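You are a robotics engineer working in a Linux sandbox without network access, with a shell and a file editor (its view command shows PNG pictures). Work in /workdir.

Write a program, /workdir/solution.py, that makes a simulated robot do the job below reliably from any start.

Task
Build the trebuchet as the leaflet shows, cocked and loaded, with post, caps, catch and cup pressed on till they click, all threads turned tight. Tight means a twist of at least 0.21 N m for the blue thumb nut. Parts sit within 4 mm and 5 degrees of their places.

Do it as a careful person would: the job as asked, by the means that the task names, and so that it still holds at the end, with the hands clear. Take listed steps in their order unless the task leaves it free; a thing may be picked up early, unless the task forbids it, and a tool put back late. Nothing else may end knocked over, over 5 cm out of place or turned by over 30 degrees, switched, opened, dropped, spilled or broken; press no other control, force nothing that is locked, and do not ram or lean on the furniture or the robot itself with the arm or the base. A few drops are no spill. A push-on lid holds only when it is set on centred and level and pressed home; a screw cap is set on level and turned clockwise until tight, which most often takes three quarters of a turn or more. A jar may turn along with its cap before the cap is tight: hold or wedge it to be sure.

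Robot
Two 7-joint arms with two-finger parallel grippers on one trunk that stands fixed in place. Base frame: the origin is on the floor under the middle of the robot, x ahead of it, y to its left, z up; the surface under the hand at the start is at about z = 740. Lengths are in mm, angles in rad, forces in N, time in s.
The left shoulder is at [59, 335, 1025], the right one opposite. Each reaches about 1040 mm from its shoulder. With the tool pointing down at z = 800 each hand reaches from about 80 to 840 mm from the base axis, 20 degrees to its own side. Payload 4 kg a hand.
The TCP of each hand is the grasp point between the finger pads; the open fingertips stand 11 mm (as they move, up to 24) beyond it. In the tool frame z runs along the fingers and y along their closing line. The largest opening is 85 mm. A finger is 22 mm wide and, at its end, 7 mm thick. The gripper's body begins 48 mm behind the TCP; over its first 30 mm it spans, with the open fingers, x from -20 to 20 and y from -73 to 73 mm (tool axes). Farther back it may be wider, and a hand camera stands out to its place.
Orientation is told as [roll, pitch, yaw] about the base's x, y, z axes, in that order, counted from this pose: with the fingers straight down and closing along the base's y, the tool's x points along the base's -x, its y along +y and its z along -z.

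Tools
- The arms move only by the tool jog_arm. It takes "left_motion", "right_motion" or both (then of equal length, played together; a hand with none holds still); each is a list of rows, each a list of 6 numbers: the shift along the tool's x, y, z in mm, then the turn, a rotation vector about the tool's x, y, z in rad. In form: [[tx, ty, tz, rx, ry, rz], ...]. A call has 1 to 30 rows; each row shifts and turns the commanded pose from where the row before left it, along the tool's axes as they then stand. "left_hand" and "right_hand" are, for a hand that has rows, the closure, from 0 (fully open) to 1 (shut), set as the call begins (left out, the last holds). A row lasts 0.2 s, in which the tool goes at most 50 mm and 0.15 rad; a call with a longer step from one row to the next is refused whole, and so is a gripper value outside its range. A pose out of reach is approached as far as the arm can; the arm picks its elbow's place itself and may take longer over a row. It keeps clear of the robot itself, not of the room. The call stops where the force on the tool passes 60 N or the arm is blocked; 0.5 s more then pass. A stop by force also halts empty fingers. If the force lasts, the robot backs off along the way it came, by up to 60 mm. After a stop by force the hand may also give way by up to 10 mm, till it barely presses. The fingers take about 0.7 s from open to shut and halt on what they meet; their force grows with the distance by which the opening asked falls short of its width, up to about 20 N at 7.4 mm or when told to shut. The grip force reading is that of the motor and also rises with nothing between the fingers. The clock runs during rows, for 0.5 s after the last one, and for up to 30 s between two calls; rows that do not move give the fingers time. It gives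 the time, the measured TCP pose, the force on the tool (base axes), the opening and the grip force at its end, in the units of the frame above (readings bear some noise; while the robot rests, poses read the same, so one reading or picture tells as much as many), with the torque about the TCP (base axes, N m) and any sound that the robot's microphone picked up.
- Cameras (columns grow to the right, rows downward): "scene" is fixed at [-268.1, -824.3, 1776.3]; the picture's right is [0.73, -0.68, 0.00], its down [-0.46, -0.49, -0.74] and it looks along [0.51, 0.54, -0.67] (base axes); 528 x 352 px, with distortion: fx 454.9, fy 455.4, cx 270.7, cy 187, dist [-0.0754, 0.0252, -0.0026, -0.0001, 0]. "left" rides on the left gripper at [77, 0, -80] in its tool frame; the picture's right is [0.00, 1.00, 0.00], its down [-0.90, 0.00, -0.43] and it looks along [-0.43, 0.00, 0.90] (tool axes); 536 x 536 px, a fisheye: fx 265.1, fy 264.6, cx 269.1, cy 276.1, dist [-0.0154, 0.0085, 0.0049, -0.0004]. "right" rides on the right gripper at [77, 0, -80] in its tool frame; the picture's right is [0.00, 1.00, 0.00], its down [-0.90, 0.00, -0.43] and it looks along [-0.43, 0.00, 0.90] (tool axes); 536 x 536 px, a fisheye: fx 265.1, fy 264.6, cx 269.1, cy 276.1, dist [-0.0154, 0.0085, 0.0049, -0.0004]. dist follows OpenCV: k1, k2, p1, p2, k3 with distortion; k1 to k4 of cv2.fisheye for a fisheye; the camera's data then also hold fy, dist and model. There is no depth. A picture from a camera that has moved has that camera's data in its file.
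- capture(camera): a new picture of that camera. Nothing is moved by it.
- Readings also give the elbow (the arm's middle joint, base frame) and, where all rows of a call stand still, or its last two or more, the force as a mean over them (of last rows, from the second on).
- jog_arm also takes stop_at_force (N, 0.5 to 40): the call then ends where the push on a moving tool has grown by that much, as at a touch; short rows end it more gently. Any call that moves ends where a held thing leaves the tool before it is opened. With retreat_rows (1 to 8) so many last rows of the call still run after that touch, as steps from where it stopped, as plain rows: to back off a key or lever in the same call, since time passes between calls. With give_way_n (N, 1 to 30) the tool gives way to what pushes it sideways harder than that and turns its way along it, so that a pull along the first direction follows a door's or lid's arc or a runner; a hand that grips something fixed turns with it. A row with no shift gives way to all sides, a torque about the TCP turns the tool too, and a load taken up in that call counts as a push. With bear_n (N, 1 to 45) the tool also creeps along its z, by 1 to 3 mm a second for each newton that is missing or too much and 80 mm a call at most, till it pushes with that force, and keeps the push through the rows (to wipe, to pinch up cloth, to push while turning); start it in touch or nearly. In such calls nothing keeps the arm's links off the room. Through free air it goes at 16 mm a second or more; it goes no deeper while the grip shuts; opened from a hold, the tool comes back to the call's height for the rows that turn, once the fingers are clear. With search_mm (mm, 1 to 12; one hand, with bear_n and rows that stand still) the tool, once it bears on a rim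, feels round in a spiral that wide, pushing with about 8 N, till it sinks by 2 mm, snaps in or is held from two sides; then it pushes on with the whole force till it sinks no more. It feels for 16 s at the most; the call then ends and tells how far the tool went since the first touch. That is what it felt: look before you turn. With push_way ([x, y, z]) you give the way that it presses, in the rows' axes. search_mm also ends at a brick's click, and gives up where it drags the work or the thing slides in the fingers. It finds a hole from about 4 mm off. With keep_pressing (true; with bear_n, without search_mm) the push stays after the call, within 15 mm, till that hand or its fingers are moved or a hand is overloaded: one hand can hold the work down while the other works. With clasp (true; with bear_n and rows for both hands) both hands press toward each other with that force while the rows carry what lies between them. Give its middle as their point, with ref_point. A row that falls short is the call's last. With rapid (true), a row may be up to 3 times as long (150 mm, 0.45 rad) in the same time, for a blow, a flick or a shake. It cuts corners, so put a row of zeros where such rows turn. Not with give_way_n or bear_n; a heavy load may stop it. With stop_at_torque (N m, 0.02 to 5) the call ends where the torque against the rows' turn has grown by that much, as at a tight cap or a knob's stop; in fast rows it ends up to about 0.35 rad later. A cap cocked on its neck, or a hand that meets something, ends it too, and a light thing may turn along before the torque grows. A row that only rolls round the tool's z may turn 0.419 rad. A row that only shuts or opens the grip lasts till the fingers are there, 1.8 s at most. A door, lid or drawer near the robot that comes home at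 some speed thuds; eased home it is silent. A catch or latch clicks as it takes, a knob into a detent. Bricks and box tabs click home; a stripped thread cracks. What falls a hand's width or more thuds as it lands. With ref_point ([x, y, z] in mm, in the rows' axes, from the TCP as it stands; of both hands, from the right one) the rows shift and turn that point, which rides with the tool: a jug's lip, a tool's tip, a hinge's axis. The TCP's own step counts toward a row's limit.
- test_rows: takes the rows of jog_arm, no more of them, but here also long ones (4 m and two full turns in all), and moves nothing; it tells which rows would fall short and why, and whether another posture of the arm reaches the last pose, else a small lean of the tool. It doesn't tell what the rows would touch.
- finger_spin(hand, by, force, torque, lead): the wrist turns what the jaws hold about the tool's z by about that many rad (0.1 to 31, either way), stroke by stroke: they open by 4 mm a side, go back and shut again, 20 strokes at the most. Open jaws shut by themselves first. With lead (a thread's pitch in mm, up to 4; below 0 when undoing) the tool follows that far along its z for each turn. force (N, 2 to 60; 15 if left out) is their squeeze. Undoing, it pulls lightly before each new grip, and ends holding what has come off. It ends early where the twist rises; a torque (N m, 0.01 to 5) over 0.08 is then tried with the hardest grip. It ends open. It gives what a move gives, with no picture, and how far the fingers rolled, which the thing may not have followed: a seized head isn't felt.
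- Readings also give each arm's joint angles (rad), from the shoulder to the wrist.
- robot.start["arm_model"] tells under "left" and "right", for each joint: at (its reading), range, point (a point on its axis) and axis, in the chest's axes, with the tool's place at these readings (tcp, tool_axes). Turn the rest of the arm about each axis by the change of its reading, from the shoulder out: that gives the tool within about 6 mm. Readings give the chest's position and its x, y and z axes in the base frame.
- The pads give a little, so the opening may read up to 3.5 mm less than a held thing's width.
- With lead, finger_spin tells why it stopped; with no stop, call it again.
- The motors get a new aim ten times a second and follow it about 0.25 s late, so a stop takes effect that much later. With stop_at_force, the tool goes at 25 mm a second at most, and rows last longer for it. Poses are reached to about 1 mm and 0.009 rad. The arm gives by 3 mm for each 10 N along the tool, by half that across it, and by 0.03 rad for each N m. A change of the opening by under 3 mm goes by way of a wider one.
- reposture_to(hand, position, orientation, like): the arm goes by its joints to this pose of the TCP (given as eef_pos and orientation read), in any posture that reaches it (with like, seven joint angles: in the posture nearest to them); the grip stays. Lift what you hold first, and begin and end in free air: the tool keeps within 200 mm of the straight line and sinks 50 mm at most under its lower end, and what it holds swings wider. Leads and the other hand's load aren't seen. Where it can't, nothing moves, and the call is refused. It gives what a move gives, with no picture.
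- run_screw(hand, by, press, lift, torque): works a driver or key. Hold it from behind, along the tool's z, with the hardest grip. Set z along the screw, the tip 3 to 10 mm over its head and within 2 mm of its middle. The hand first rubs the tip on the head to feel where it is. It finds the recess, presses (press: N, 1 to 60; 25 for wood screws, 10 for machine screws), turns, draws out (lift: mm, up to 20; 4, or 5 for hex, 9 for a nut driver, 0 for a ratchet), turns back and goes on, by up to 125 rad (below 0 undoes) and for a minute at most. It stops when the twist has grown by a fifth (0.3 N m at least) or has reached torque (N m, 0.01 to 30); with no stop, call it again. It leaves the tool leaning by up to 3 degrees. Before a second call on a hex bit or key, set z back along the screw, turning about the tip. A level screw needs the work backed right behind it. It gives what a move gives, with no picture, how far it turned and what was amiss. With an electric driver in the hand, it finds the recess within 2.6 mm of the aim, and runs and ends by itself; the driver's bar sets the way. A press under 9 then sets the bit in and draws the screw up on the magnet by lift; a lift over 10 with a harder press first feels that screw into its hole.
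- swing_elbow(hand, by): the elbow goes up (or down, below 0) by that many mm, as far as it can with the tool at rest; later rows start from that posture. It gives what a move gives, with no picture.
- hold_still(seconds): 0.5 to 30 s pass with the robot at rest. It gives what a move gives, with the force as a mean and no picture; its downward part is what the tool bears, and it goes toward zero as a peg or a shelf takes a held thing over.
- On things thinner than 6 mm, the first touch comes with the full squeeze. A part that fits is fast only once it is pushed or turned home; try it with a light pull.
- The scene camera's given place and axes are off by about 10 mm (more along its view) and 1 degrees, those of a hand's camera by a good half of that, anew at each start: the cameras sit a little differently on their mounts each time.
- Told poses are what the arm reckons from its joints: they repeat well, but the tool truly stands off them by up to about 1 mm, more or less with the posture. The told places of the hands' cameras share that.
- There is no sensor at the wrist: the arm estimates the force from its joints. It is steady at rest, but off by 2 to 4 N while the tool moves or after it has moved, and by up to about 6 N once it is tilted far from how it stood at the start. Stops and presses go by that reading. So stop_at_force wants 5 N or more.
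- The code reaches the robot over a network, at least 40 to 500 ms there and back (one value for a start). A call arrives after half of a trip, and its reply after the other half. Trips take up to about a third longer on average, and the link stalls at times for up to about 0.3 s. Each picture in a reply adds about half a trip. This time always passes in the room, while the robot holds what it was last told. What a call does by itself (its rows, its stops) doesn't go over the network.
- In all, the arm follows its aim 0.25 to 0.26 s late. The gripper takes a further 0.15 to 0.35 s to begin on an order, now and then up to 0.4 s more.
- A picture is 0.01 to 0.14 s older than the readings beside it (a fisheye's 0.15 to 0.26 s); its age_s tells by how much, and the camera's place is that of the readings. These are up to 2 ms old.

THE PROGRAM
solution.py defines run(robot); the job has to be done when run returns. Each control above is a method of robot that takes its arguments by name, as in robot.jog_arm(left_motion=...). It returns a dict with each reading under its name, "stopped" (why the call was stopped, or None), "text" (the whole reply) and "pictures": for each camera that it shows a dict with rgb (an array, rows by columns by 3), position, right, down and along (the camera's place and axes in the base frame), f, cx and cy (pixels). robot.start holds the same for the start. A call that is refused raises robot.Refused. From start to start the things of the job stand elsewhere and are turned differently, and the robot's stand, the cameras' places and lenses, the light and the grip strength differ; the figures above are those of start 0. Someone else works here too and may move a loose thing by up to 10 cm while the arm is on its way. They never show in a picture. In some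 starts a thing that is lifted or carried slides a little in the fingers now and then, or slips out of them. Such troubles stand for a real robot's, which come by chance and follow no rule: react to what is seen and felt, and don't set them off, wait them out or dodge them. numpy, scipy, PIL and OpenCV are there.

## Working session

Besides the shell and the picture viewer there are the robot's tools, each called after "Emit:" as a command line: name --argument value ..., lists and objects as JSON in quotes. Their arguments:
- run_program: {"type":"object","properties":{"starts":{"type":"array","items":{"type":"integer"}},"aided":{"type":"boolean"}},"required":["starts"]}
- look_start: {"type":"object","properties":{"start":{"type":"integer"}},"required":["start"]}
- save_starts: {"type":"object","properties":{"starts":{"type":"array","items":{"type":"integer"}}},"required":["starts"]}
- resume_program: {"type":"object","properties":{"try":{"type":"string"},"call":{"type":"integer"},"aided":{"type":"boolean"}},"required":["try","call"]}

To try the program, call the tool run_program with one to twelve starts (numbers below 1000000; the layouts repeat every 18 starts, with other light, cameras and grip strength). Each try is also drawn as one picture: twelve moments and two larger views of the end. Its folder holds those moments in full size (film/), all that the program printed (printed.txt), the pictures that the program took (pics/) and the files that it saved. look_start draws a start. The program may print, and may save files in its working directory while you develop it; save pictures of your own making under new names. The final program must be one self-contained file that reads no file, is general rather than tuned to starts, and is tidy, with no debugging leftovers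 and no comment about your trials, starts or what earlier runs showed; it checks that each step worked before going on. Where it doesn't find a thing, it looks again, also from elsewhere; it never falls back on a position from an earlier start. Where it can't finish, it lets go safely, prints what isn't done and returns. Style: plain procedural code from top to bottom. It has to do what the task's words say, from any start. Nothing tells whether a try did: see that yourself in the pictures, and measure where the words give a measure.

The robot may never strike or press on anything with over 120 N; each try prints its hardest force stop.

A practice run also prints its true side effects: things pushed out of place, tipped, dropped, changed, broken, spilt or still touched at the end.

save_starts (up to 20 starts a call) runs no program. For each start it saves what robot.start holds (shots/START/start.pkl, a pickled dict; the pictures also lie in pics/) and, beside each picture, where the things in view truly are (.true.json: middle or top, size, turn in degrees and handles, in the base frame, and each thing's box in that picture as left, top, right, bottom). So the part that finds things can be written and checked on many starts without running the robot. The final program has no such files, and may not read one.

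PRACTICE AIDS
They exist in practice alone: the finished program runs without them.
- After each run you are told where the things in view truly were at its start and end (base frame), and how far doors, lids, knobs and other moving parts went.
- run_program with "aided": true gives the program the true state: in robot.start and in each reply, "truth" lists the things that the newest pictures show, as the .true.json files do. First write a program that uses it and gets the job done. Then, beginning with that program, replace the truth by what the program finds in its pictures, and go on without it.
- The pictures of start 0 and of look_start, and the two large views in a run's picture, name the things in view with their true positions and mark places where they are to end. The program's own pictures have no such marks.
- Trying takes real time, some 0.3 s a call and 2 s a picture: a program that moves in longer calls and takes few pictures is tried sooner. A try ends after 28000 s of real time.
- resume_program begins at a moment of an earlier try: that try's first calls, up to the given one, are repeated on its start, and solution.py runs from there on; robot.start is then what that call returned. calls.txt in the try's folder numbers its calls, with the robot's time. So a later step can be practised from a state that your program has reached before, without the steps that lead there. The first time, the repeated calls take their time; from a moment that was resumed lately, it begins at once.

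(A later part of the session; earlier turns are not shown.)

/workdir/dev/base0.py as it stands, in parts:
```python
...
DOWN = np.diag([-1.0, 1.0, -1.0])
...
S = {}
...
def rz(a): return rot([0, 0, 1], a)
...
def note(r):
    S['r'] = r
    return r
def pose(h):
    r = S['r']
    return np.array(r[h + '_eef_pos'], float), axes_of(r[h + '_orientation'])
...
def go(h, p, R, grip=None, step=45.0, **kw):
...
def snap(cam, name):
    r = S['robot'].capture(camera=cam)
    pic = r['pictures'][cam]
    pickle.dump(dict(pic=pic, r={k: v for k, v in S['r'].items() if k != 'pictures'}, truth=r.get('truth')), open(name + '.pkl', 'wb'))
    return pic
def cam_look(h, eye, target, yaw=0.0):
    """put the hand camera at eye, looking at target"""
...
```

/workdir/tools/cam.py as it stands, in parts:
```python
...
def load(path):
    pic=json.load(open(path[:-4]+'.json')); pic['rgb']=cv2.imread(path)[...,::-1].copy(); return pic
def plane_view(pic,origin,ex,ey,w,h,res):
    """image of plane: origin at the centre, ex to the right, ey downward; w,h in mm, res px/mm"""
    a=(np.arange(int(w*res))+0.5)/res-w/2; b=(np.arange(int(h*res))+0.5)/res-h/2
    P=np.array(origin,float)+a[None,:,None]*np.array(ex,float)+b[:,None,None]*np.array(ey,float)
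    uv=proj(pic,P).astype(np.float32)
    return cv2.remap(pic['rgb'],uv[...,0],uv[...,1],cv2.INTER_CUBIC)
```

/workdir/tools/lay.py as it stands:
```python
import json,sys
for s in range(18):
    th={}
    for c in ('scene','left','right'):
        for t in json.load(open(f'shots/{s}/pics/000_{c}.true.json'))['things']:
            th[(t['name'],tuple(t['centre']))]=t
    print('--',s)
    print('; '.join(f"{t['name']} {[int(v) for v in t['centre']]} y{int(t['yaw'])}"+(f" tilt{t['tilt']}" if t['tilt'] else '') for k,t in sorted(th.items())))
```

View /workdir/tmp/a.png

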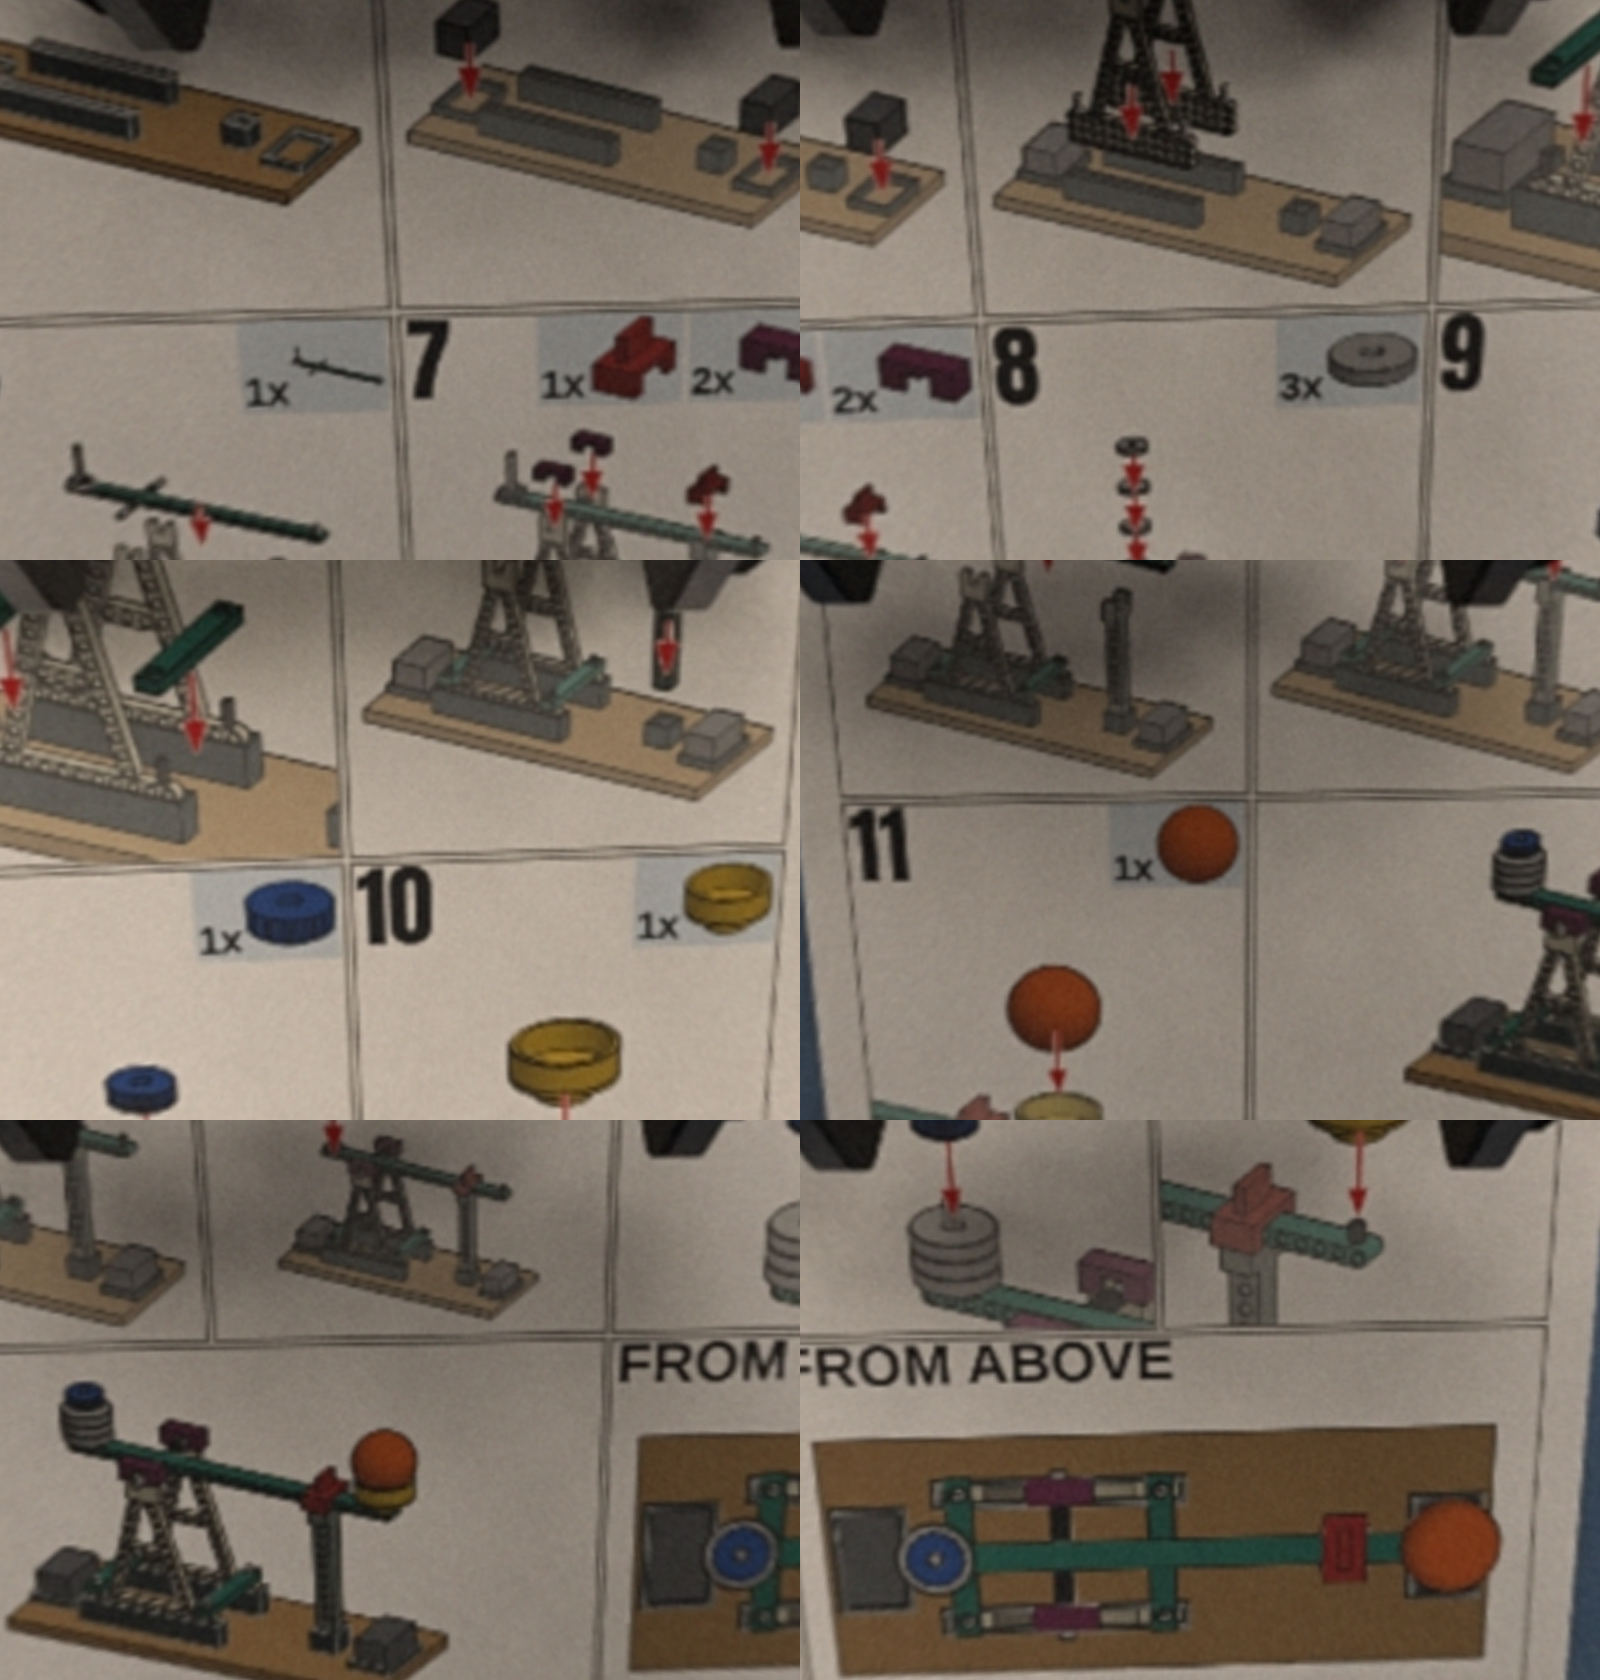

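```bash
cd /workdir
cat > dev/e2.py <<'E'

def view(h, name, target, dist, elev, yaw):
    """camera at dist from target, elev deg above the horizontal, on the side that the tool yaw gives"""
    e, y = np.radians(elev), np.radians(yaw)
    eye = np.array(target, float) + dist * (rz(y) @ np.array([-np.cos(e), 0, np.sin(e)]))
    r = cam_look(h, eye, target, y)
    note(S['robot'].hold_still(seconds=0.5))
    pic = snap(h, name)
    print(name, r[h + '_eef_pos'], np.round(pic['position'] - eye, 1), r[h + '_joint angles'], r.get(h + " joints allow a turn about the tool's z of"))
def rise(h, z=1020):
    p, R = pose(h); go(h, [p[0], p[1], z], R)

def run(robot):
    S['robot'] = robot; note(robot.start)
    go('left', [300, 480, 1080], DOWN)
    B = np.array([470, -33, 750.0])
    view('right', 'rb0', B, 280, 65, 0)
    view('right', 'rb1', B, 220, 90, 0)
    view('right', 'rb2', B, 250, 70, -45)
    view('right', 'rb3', B, 250, 80, -90)
    view('right', 'rb4', B, 250, 75, -135)
    view('right', 'rb5', B, 250, 80, -180)
    view('right', 'rb6', B + [0, 60, 0], 160, 80, -90)
    view('right', 'rb7', B + [0, 60, 0], 160, 80, 0)
    view('right', 'rb8', B + [0, 60, 0], 170, 40, 0)
    view('right', 'rb9', B + [0, -120, 0], 160, 45, 0)
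    view('right', 'rb10', B + [0, -110, 0], 150, 90, 0)
    view('right', 'ra0', [602, -170, 765], 150, 85, 0)
    view('right', 'ra1', [602, -170, 765], 150, 45, 0)
    view('right', 'ra2', [602, -50, 765], 200, 45, 0)
    view('right', 'ra3', [602, 50, 775], 160, 40, 0)
    view('right', 'ra4', [602, 50, 775], 150, 85, 0)
    view('right', 'ra5', [602, 50, 775], 170, 65, -90)
    rise('right')
    view('right', 'rc0', [575, -385, 750], 140, 85, 0)
    view('right', 'rc1', [575, -385, 750], 150, 30, -90)
    rise('right')
    view('right', 'rn0', [365, -210, 745], 140, 85, 0)
    view('right', 'rn1', [365, -210, 745], 150, 35, -90)
    rise('right')
    view('right', 'rk0', [315, 55, 747], 135, 85, 0)
    view('right', 'rk1', [315, 55, 747], 140, 30, 0)
    rise('right')
    go('right', [350, -400, 1080], DOWN)
    view('left', 'lb0', B, 280, 65, 0)
    view('left', 'lb1', B, 250, 70, 45)
    view('left', 'lb2', B, 250, 80, 90)
    view('left', 'lb3', B, 250, 75, 135)
    view('left', 'lb4', B, 250, 80, 180)
    view('left', 'lb5', B, 220, 90, 0)
    rise('left', 1080)
    view('left', 'lf0', [560, 288, 900], 170, 85, -13)
    view('left', 'lf1', [527, 295, 900], 150, 40, -13)
    view('left', 'lf2', [527, 295, 830], 260, 50, -13)
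    view('left', 'lf3', [560, 288, 880], 190, 50, 77)
    view('left', 'lf4', [550, 240, 790], 200, 40, 77)
    rise('left', 1080)
    view('left', 'lp0', [336, 329, 890], 140, 88, -21)
    view('left', 'lp1', [336, 329, 880], 150, 35, 69)
    view('left', 'lp2', [336, 329, 830], 220, 45, 69)
    view('left', 'lp3', [336, 329, 880], 150, 35, -21)
    rise('left', 1080)
    view('left', 'lc0', [400, 260, 755], 230, 85, 10)
    view('left', 'lc1', [400, 260, 755], 150, 40, 100)
    view('left', 'lt0', [308, 225, 750], 160, 75, 90)
    rise('left', 1080)
E
cat dev/base0.py dev/e2.py > solution.py
```

```text
(no output)
```

Emit:
run_program --starts '[0]' --aided true

```text
start 0: the program ran to its end; ended at 158 s after 133 calls; force stops 0; side effects: none; picture: runs/003_start0/film.png
truly, at the start (base frame, mm): trebuchet base middle [470.0, -33.0, 759.0], turned -89.0 degrees; ballast block middle [547.0, -248.0, 755.0], turned 70.0 degrees; ballast block middle [349.0, -327.0, 755.0], turned -5.0 degrees; tower frame middle [527.0, 295.0, 830.0], turned -103.0 degrees; tower frame middle [595.0, 280.0, 830.0], turned -103.0 degrees; cross tie middle [337.0, 399.0, 744.0], turned 8.0 degrees; cross tie middle [308.0, 237.0, 744.0], turned -74.0 degrees; throwing arm middle [602.0, -53.0, 779.0], turned -90.0 degrees; counterweight disc middle [333.0, -479.0, 744.0], turned 98.0 degrees; counterweight disc middle [370.0, -398.0, 744.0], turned -68.0 degrees; counterweight disc middle [372.0, -244.0, 744.0], turned 93.0 degrees; contest ball middle [466.0, -378.0, 766.0], turned -111.0 degrees; bearing cap middle [578.0, 421.0, 747.0], turned -17.0 degrees; bearing cap middle [315.0, 55.0, 747.0], turned -86.0 degrees; catch post middle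 [336.0, 329.0, 817.0], turned 159.0 degrees; arm catch middle [400.0, 260.0, 754.0], turned 10.0 degrees
truly, at the end (base frame, mm): trebuchet base middle [470.0, -33.0, 759.0], turned -89.0 degrees; ballast block middle [547.0, -248.0, 755.0], turned 70.0 degrees; ballast block middle [349.0, -327.0, 755.0], turned -5.0 degrees; tower frame middle [527.0, 295.0, 830.0], turned -103.0 degrees; tower frame middle [595.0, 280.0, 830.0], turned -103.0 degrees; cross tie middle [337.0, 399.0, 744.0], turned 8.0 degrees; cross tie middle [308.0, 237.0, 744.0], turned -74.0 degrees; throwing arm middle [602.0, -53.0, 779.0], turned -90.0 degrees; counterweight disc middle [333.0, -479.0, 744.0], turned 98.0 degrees; counterweight disc middle [370.0, -398.0, 744.0], turned -68.0 degrees; counterweight disc middle [372.0, -244.0, 744.0], turned 93.0 degrees; contest ball middle [466.0, -378.0, 766.0], turned -111.0 degrees; bearing cap middle [578.0, 421.0, 747.0], turned -17.0 degrees; bearing cap middle [315.0, 55.0, 747.0], turned -86.0 degrees; catch post middle [336.0, 329.0, 817.0], turned 159.0 degrees; arm catch middle [400.0, 260.0, 754.0], turned 10.0 degrees
-364.1, 802.7] [-0.2 -0.4 -0.4] [0.094, 0.911, -0.295, 1.52, 0.902, 1.161, 0.707] [5.236, -2.443]
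rn0 [397.9, -207.9, 782.4] [ 0.9  1.2 -0.3] [-0.274, 0.986, -0.906, 1.775, 0.63, 1.107, 2.244] [6.283, -1.396]
rn1 [364.8, -193.7, 799.8] [-1.  -0.5  0.7] [0.597, 0.717, -0.229, 1.948, 0.616, 0.983, 0.295] [5.236, -3.316]
rk0 [347.1, 54.3, 780.3] [ 0.3 -0.3  0.4] [0.36, 1.059, -0.796, 1.433, 0.435, 1.117, 1.977] [6.109, -1.571]
rk1 [301.5, 55.2, 794.3] [-0.6 -0.1 -0.3] [1.518, 0.717, 0.175, 2.053, 1.096, 0.539, 0.744] [0.873, -2.443]
lb0 [427.2, -30.9, 923.6] [0.2 1.6 0.3] [0.26, 0.808, -0.981, 1.412, 0.665, 1.283, 1.854] [1.396, -6.283]
lb1 [458.3, -44.7, 897.4] [-0.1 -0.7 -0.5] [0.286, 0.841, -0.817, 1.333, 0.518, 1.189, 1.25] [2.094, -5.236]
lb2 [470.7, -23.4, 899.1] [ 1.1 -0.5 -0. ] [0.164, 0.703, -0.7, 1.564, 0.304, 0.845, 0.691] [2.967, -4.712]
lb3 [471.0, -36.6, 897.5] [-1.2 -0.6 -1. ] [0.51, 0.614, -0.335, 1.566, 0.262, 0.817, -0.148] [3.84, -3.84]
lb4 [460.8, -32.7, 898.8] [ 0.6  0.5 -0.1] [0.86, 0.567, 0.021, 1.623, 0.267, 0.785, -1.021] [4.712, -3.142]
lb5 [498.6, -32.4, 868.4] [-2.4 17.   2.8] [0.883, 1.278, 1.227, 0.63, -1.126, 2.053, -3.061] [6.283, 0.0]
lf0 [589.7, 281.2, 967.8] [1.2 0.2 0.4] [0.471, 1.07, 1.251, 0.812, -0.803, 2.009, -2.555] [6.109, -0.524]
lf1 [515.6, 297.7, 956.0] [ 0.8 -0.6  0.1] [1.025, 0.466, 1.398, 2.079, -0.991, 0.81, -2.0] [6.283, -1.222]
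lf2 [455.9, 310.9, 970.6] [-0.1 -0.2 -0.3] [1.161, 0.45, 1.58, 2.044, -0.723, 0.993, -2.166] [5.76, -1.396]
lf3 [525.4, 275.6, 968.5] [-66.5  33.2   1.4] [0.874, 1.468, 2.332, 1.707, -1.33, 2.047, -3.063] [6.283, 0.0]
lf4 [525.4, 275.7, 967.8] [-49.6 111.8 107.4] [0.874, 1.468, 2.33, 1.709, -1.332, 2.046, -3.063] [6.283, 0.0]
lp0 [368.0, 316.5, 925.3] [ 0.7 -0.5 -1. ] [0.97, 1.037, 1.656, 1.831, -0.649, 1.646, -1.904] [6.283, -1.571]
lp1 [330.1, 313.1, 934.9] [ 0.6 -0.5  0.5] [1.255, 1.606, 2.546, 2.302, -0.876, 1.751, -3.058] [3.491, -0.175]
lp2 [315.3, 276.4, 935.4] [-0.5 -0.2 -0.8] [1.264, 1.515, 2.527, 2.264, -0.829, 1.864, -3.063] [3.142, -0.175]
lp3 [318.1, 304.7, 934.6] [   3.7 -112.2    9.8] [1.155, 1.339, 2.712, 2.531, -0.866, 1.78, -1.979] [5.585, 0.0]
lc0 [423.3, 263.4, 882.4] [ 0.1 -1.  -0. ] [0.853, 1.173, 1.618, 1.717, -0.935, 1.831, -2.417] [6.283, -0.698]
lc1 [411.5, 256.3, 843.4] [-40.9  32.9  65.2] [1.009, 1.646, 2.147, 1.99, -1.211, 2.049, -3.061] [6.283, 0.0]
lt0 [400.0, 257.4, 840.8] [62.6 -2.3 11.6] [1.004, 1.635, 2.142, 2.044, -1.203, 2.051, -3.058] [6.283, 0.0]
```

```bash
cd /workdir; cat > tools/sheet.py <<'E'
import sys,pickle,cv2,numpy as np
# sheet.py dir out cols scale half names...
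D,out,cols,s,half=sys.argv[1],sys.argv[2],int(sys.argv[3]),float(sys.argv[4]),int(sys.argv[5])
o=[]
for n in sys.argv[6:]:
    c=(269,266)
    if '@' in n:
        n,a=n.split('@'); c=tuple(map(int,a.split(',')))
    im=pickle.load(open(f'{D}/{n}.pkl','rb'))['pic']['rgb'][...,::-1]
    im=cv2.copyMakeBorder(im,300,300,300,300,cv2.BORDER_CONSTANT)
    im=im[300+c[1]-half:300+c[1]+half,300+c[0]-half:300+c[0]+half][::-1,::-1]
    im=(255*(im/255.)**0.8).astype(np.uint8)
    im=cv2.resize(im,None,fx=s,fy=s,interpolation=cv2.INTER_CUBIC); cv2.putText(im,n,(5,20),0,0.7,(0,255,255),2); o.append(im)
while len(o)%cols: o.append(o[0]*0)
cv2.imwrite(out,np.vstack([np.hstack(o[i:i+cols]) for i in range(0,len(o),cols)]))
E
python3 tools/sheet.py runs/003_start0 tmp/a.png 3 2.2 120 rb7 rb8 rb9 rb10 ra0 ra1 ra3 ra4 ra5; python3 tools/sheet.py runs/003_start0 tmp/b.png 3 3.3 80 rc0 rc1 rn0 rn1 rk0 rk1 lc0 lp0 lp1
```

```text
(no output)
```

View /workdir/tmp/a.png

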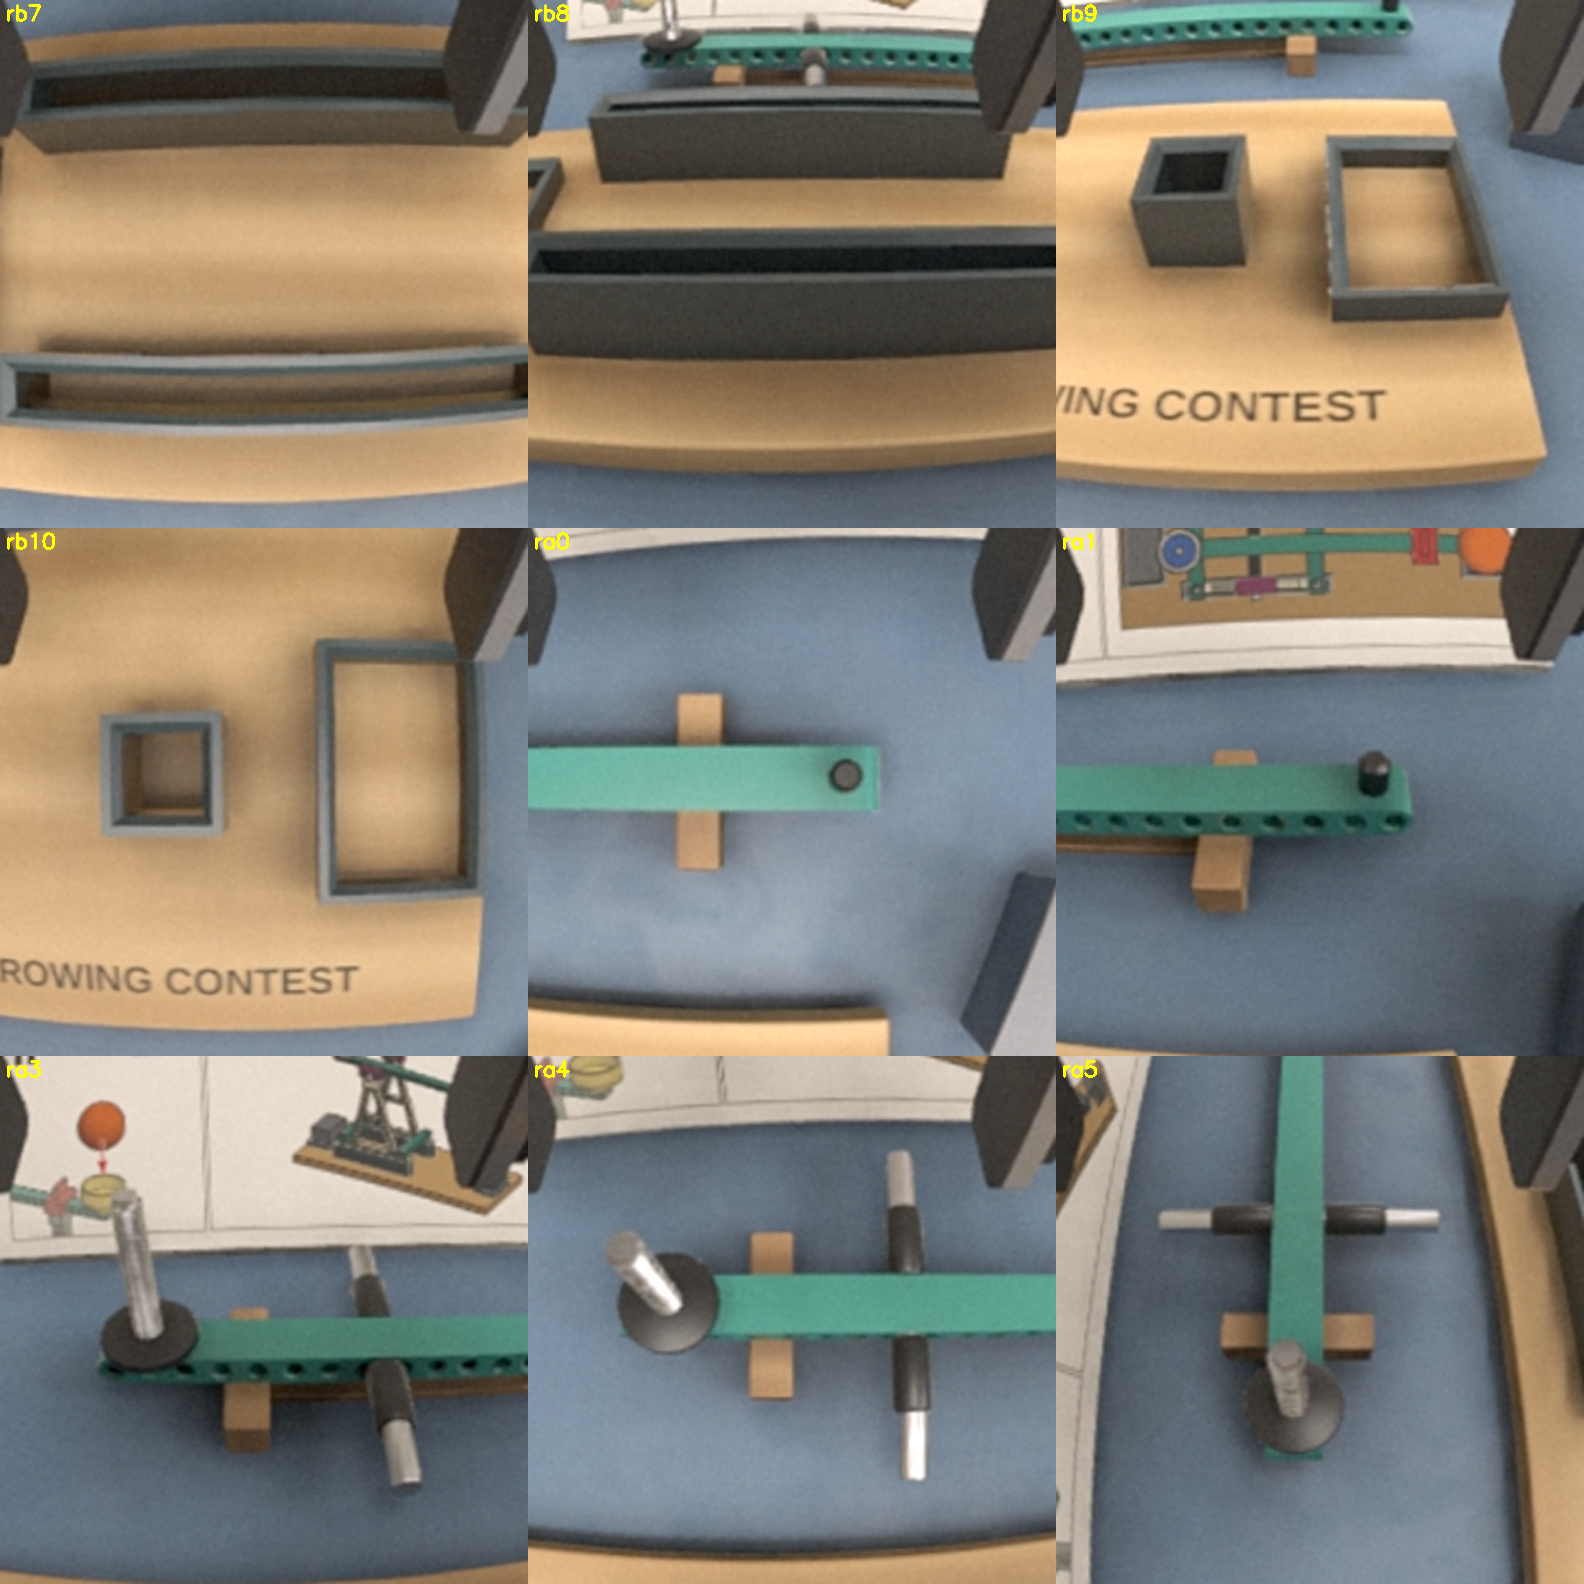

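View /workdir/tmp/b.png

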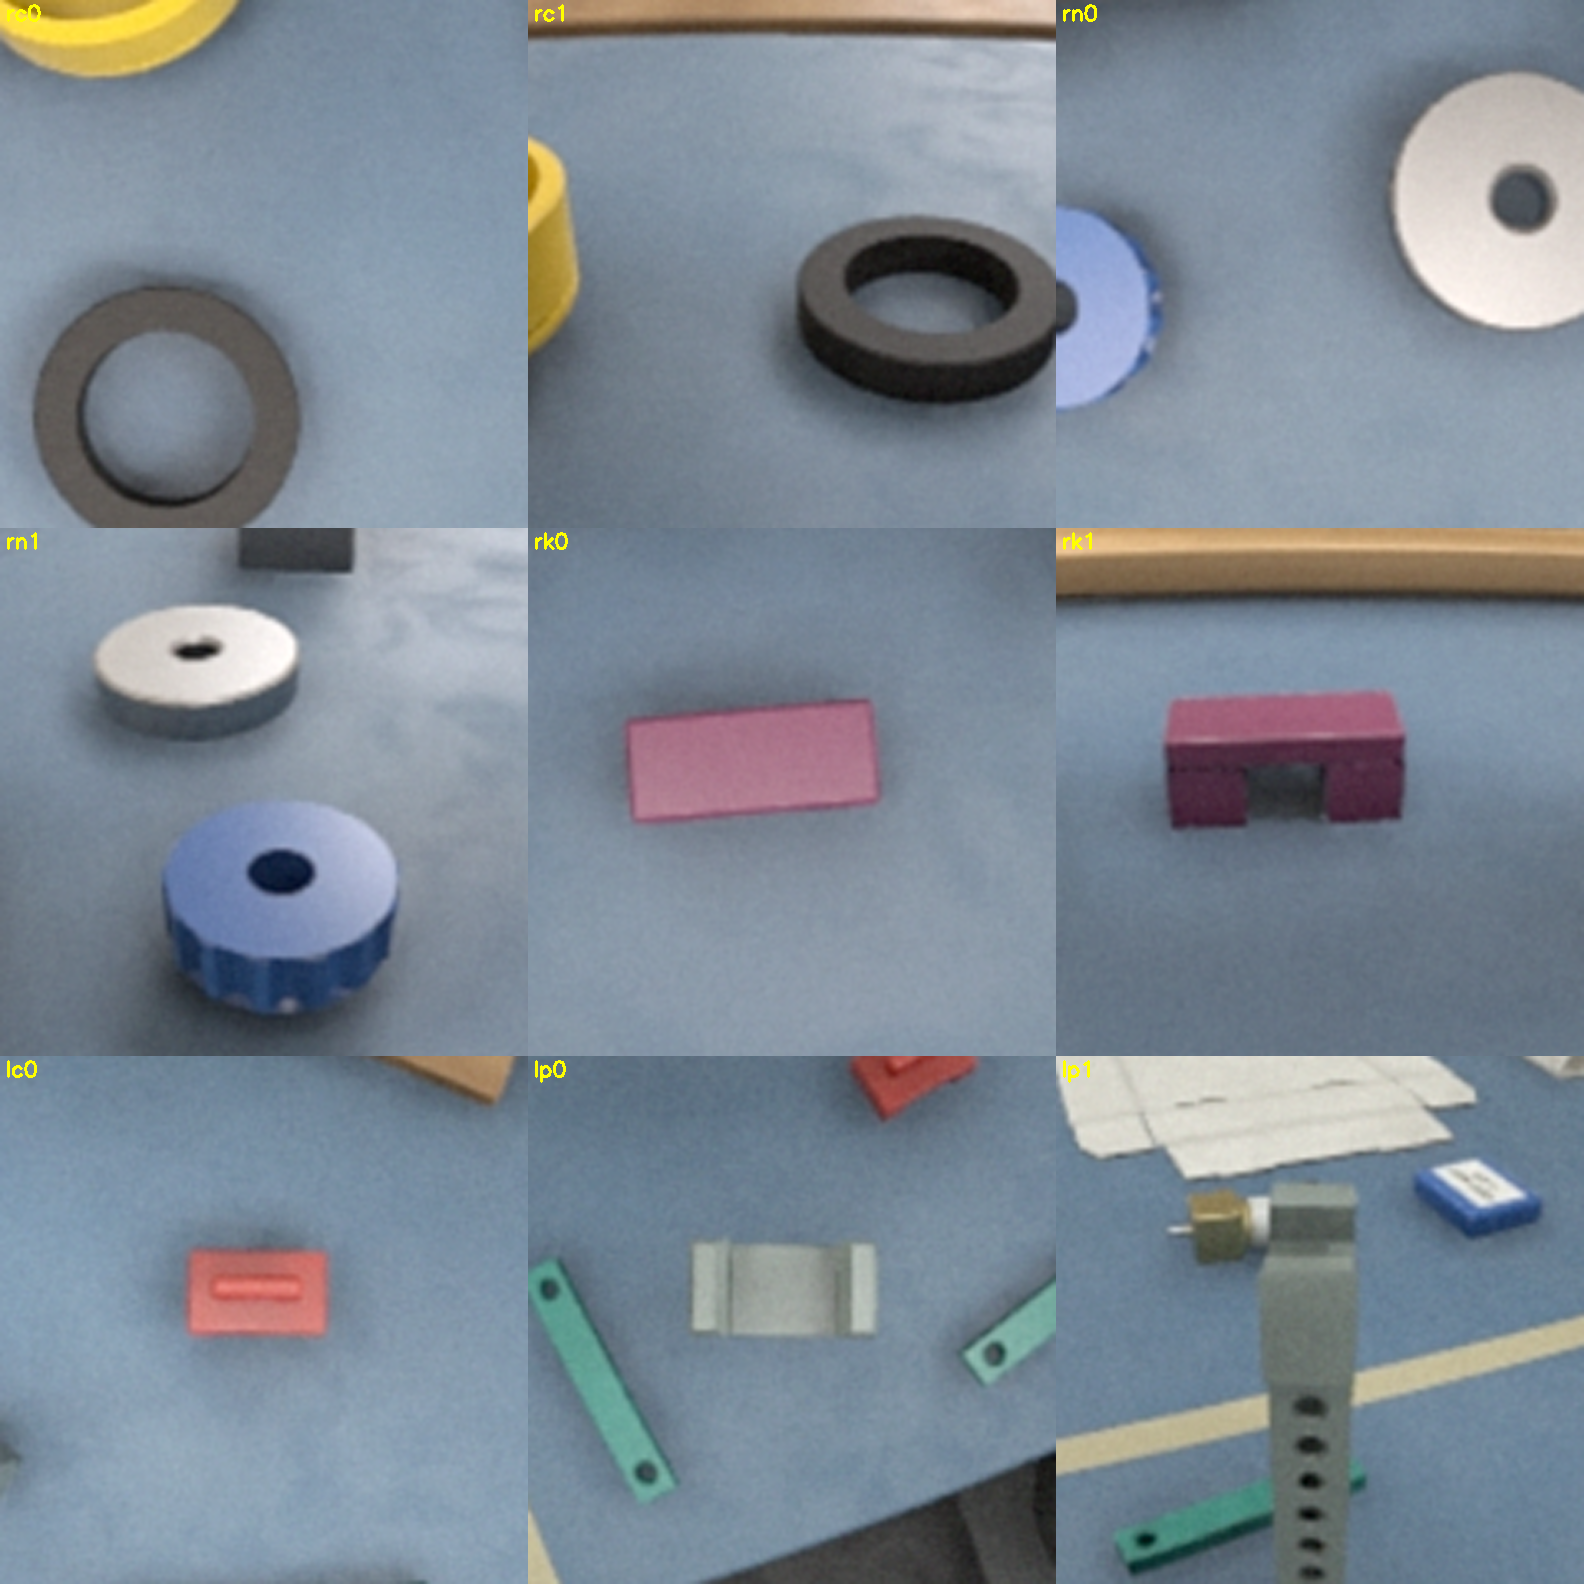

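```bash
cd /workdir; python3 tools/sheet.py runs/003_start0 tmp/a.png 3 1.9 140 lf0 lf1@269,200 lf2 lp2 lp3@350,200 lc1@230,200
```

```text
(no output)
```

View /workdir/tmp/a.png

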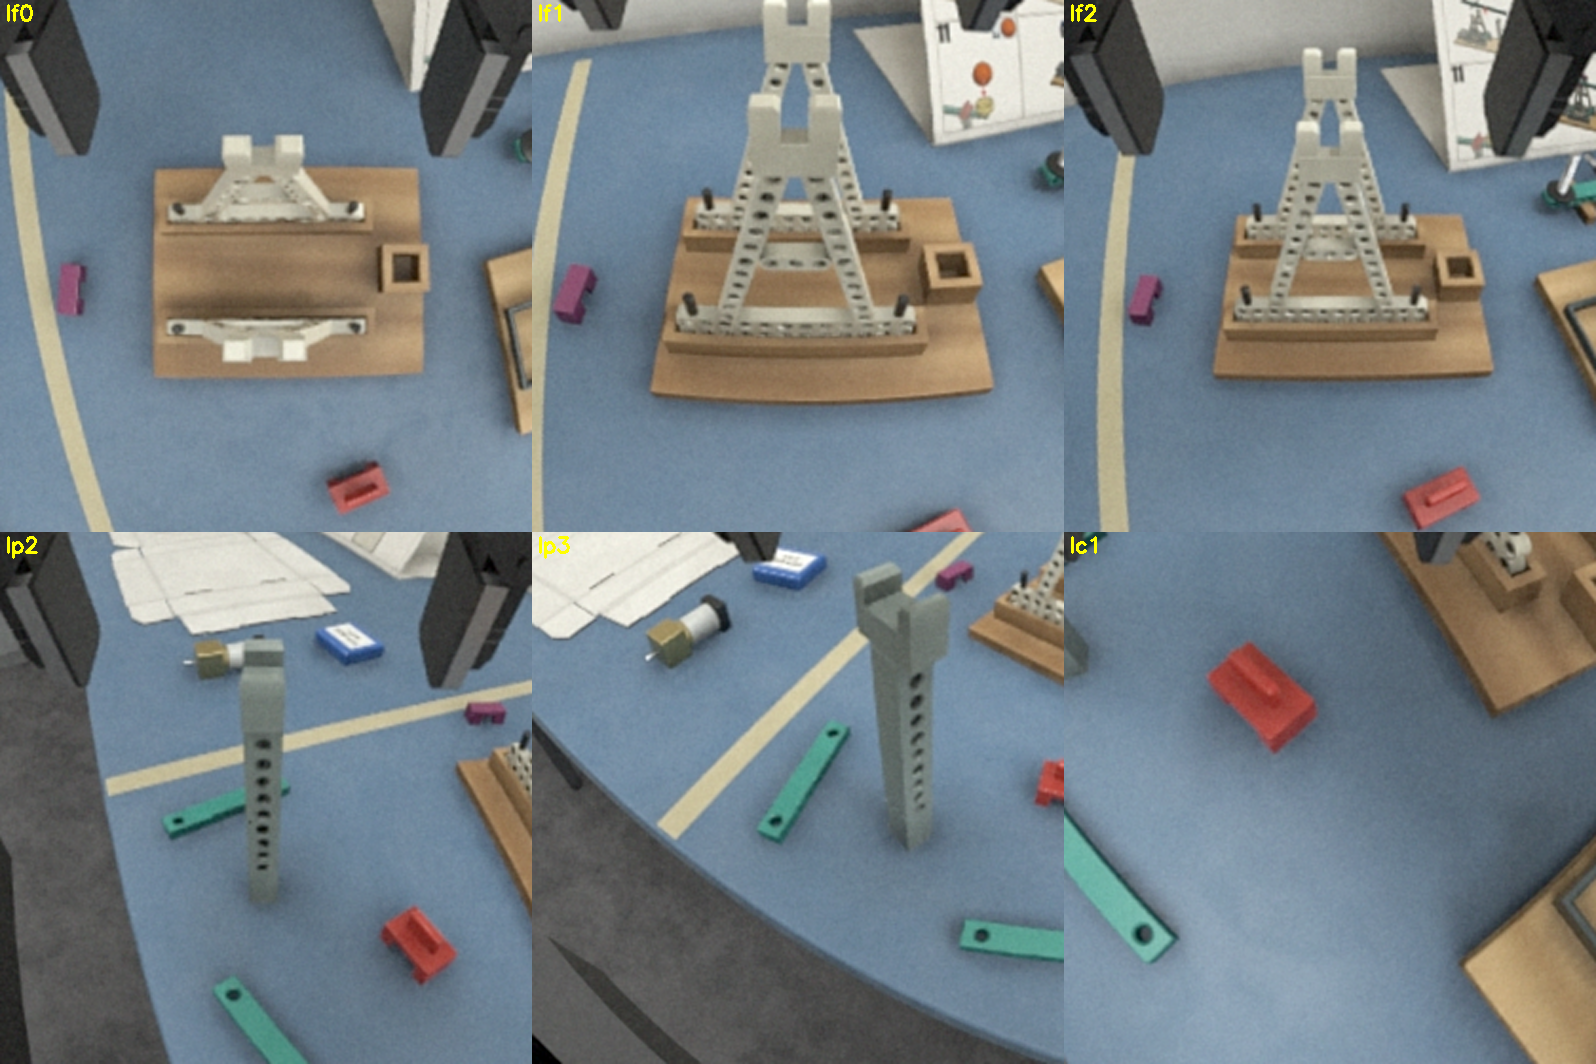

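```bash
cd /workdir; python3 - <<'E'
import sys; sys.path.insert(0,'/workdir/tools')
from cam import *
o=[]
for s,c,ctr in [(5,'left',[680,200,760]),(11,'left',[600,100,760]),(13,'left',[680,150,760]),(15,'left',[640,150,760]),(6,'right',[700,-150,760]),(14,'left',[720,300,760])]:
    p=load(f'shots/{s}/pics/000_{c}.png')
    im=plane_view(p,ctr,[0,-1,0],[-1,0,0],440,360,1.2)[...,::-1].copy(); cv2.putText(im,str(s),(5,20),0,0.7,(0,255,255),2); o.append(im)
cv2.imwrite('tmp/a.png',np.vstack([np.hstack(o[:3]),np.hstack(o[3:])]))
E
```

```text
(no output)
```

View /workdir/tmp/a.png

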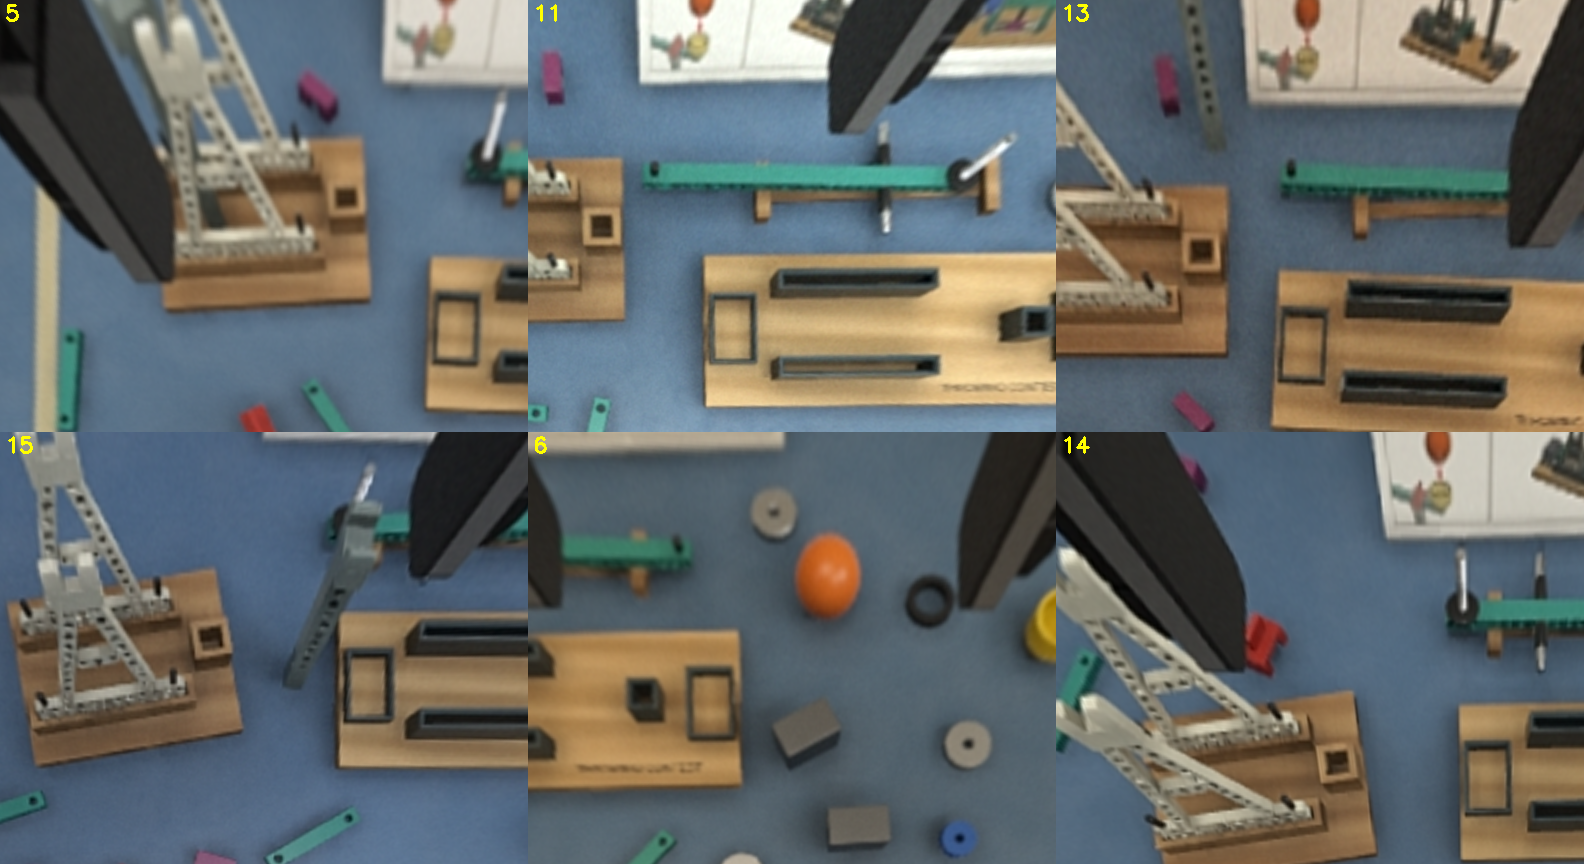

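```bash
cd /workdir
cat > dev/vis.py <<'E'
# ---------------------------------------------------------------- geometry
def turn(vec):
    return Rot.from_rotvec(np.asarray(vec, float)).as_matrix()


def rx(a):
    return turn([a, 0, 0])


def ry(a):
    return turn([0, a, 0])


def rz(a):
    return turn([0, 0, a])


def frame(R=np.eye(3), p=(0, 0, 0)):
    T = np.eye(4)
    T[:3, :3], T[:3, 3] = R, p
    return T


def shift(x=0.0, y=0.0, z=0.0):
    return frame(p=(x, y, z))


def inv(T):
    return frame(T[:3, :3].T, -T[:3, :3].T @ T[:3, 3])


def apply(T, pts):
    return np.asarray(pts, float) @ T[:3, :3].T + T[:3, 3]


def unit(v):
    v = np.asarray(v, float)
    return v / (np.linalg.norm(v, axis=-1, keepdims=True) + 1e-12)


def nudge(T, d):
    """T turned by d[3:] about its own origin and shifted by d[:3], both in the outer axes."""
    return frame(turn(d[3:]) @ T[:3, :3], T[:3, 3] + d[:3])
E
cat > tools/grid.py <<'E'
import sys; sys.path.insert(0,'/workdir/tools')
from cam import *
def gridview(pic,T,origin,ex,ey,w,h,res,step=10,gamma=0.7,label=''):
    o=T[:3,:3]@np.array(origin,float)+T[:3,3]
    im=plane_view(pic,o,T[:3,:3]@np.array(ex,float),T[:3,:3]@np.array(ey,float),w,h,res)[...,::-1]
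    im=(255*(im/255.)**gamma).astype(np.uint8).copy()
    a0=np.dot(origin,ex); b0=np.dot(origin,ey); sa=np.sum(ex); sb=np.sum(ey)
    ov=im.copy()
    for a in np.arange(np.ceil((a0-w/2)/step)*step,a0+w/2,step):
        x=int(round((a-a0+w/2)*res)); cv2.line(ov,(x,0),(x,im.shape[0]),(255,255,255),1); cv2.putText(im,f'{a*sa+0:.0f}',(x-8,im.shape[0]-3),0,0.38,(0,0,255),1); cv2.putText(ov,f'{a*sa+0:.0f}',(x-8,im.shape[0]-3),0,0.38,(0,0,255),1)
    for b in np.arange(np.ceil((b0-h/2)/step)*step,b0+h/2,step):
        y=int(round((b-b0+h/2)*res)); cv2.line(ov,(0,y),(im.shape[1],y),(255,255,255),1); cv2.putText(im,f'{b*sb+0:.0f}',(1,y+4),0,0.38,(0,0,255),1); cv2.putText(ov,f'{b*sb+0:.0f}',(1,y+4),0,0.38,(0,0,255),1)
    im=cv2.addWeighted(im,0.75,ov,0.25,0)
    cv2.putText(im,label,(30,15),0,0.55,(0,255,255),1)
    return im
def pose(x,y,z,deg):
    a=np.radians(deg); T=np.eye(4); T[:2,:2]=[[np.cos(a),-np.sin(a)],[np.sin(a),np.cos(a)]]; T[:3,3]=x,y,z; return T
def getpic(n,D='/workdir/runs/003_start0'): return pickle.load(open(f'{D}/{n}.pkl','rb'))['pic']
def stack(ims,cols):
    h=max(i.shape[0] for i in ims); w=max(i.shape[1] for i in ims)
    ims=[cv2.copyMakeBorder(i,0,h-i.shape[0]+2,0,w-i.shape[1]+2,cv2.BORDER_CONSTANT) for i in ims]
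    while len(ims)%cols: ims.append(ims[0]*0)
    return np.vstack([np.hstack(ims[i:i+cols]) for i in range(0,len(ims),cols)])
E
python3 - <<'E'
import sys; sys.path.insert(0,'/workdir/tools')
from grid import *
T=pose(470,-33,740,-89)
cv2.imwrite('/workdir/tmp/a.png',stack([gridview(getpic('rb1'),T,[0,0,z],[1,0,0],[0,-1,0],380,150,4,label=str(z)) for z in (10,32)],1))
E
```

```text
(no output)
```

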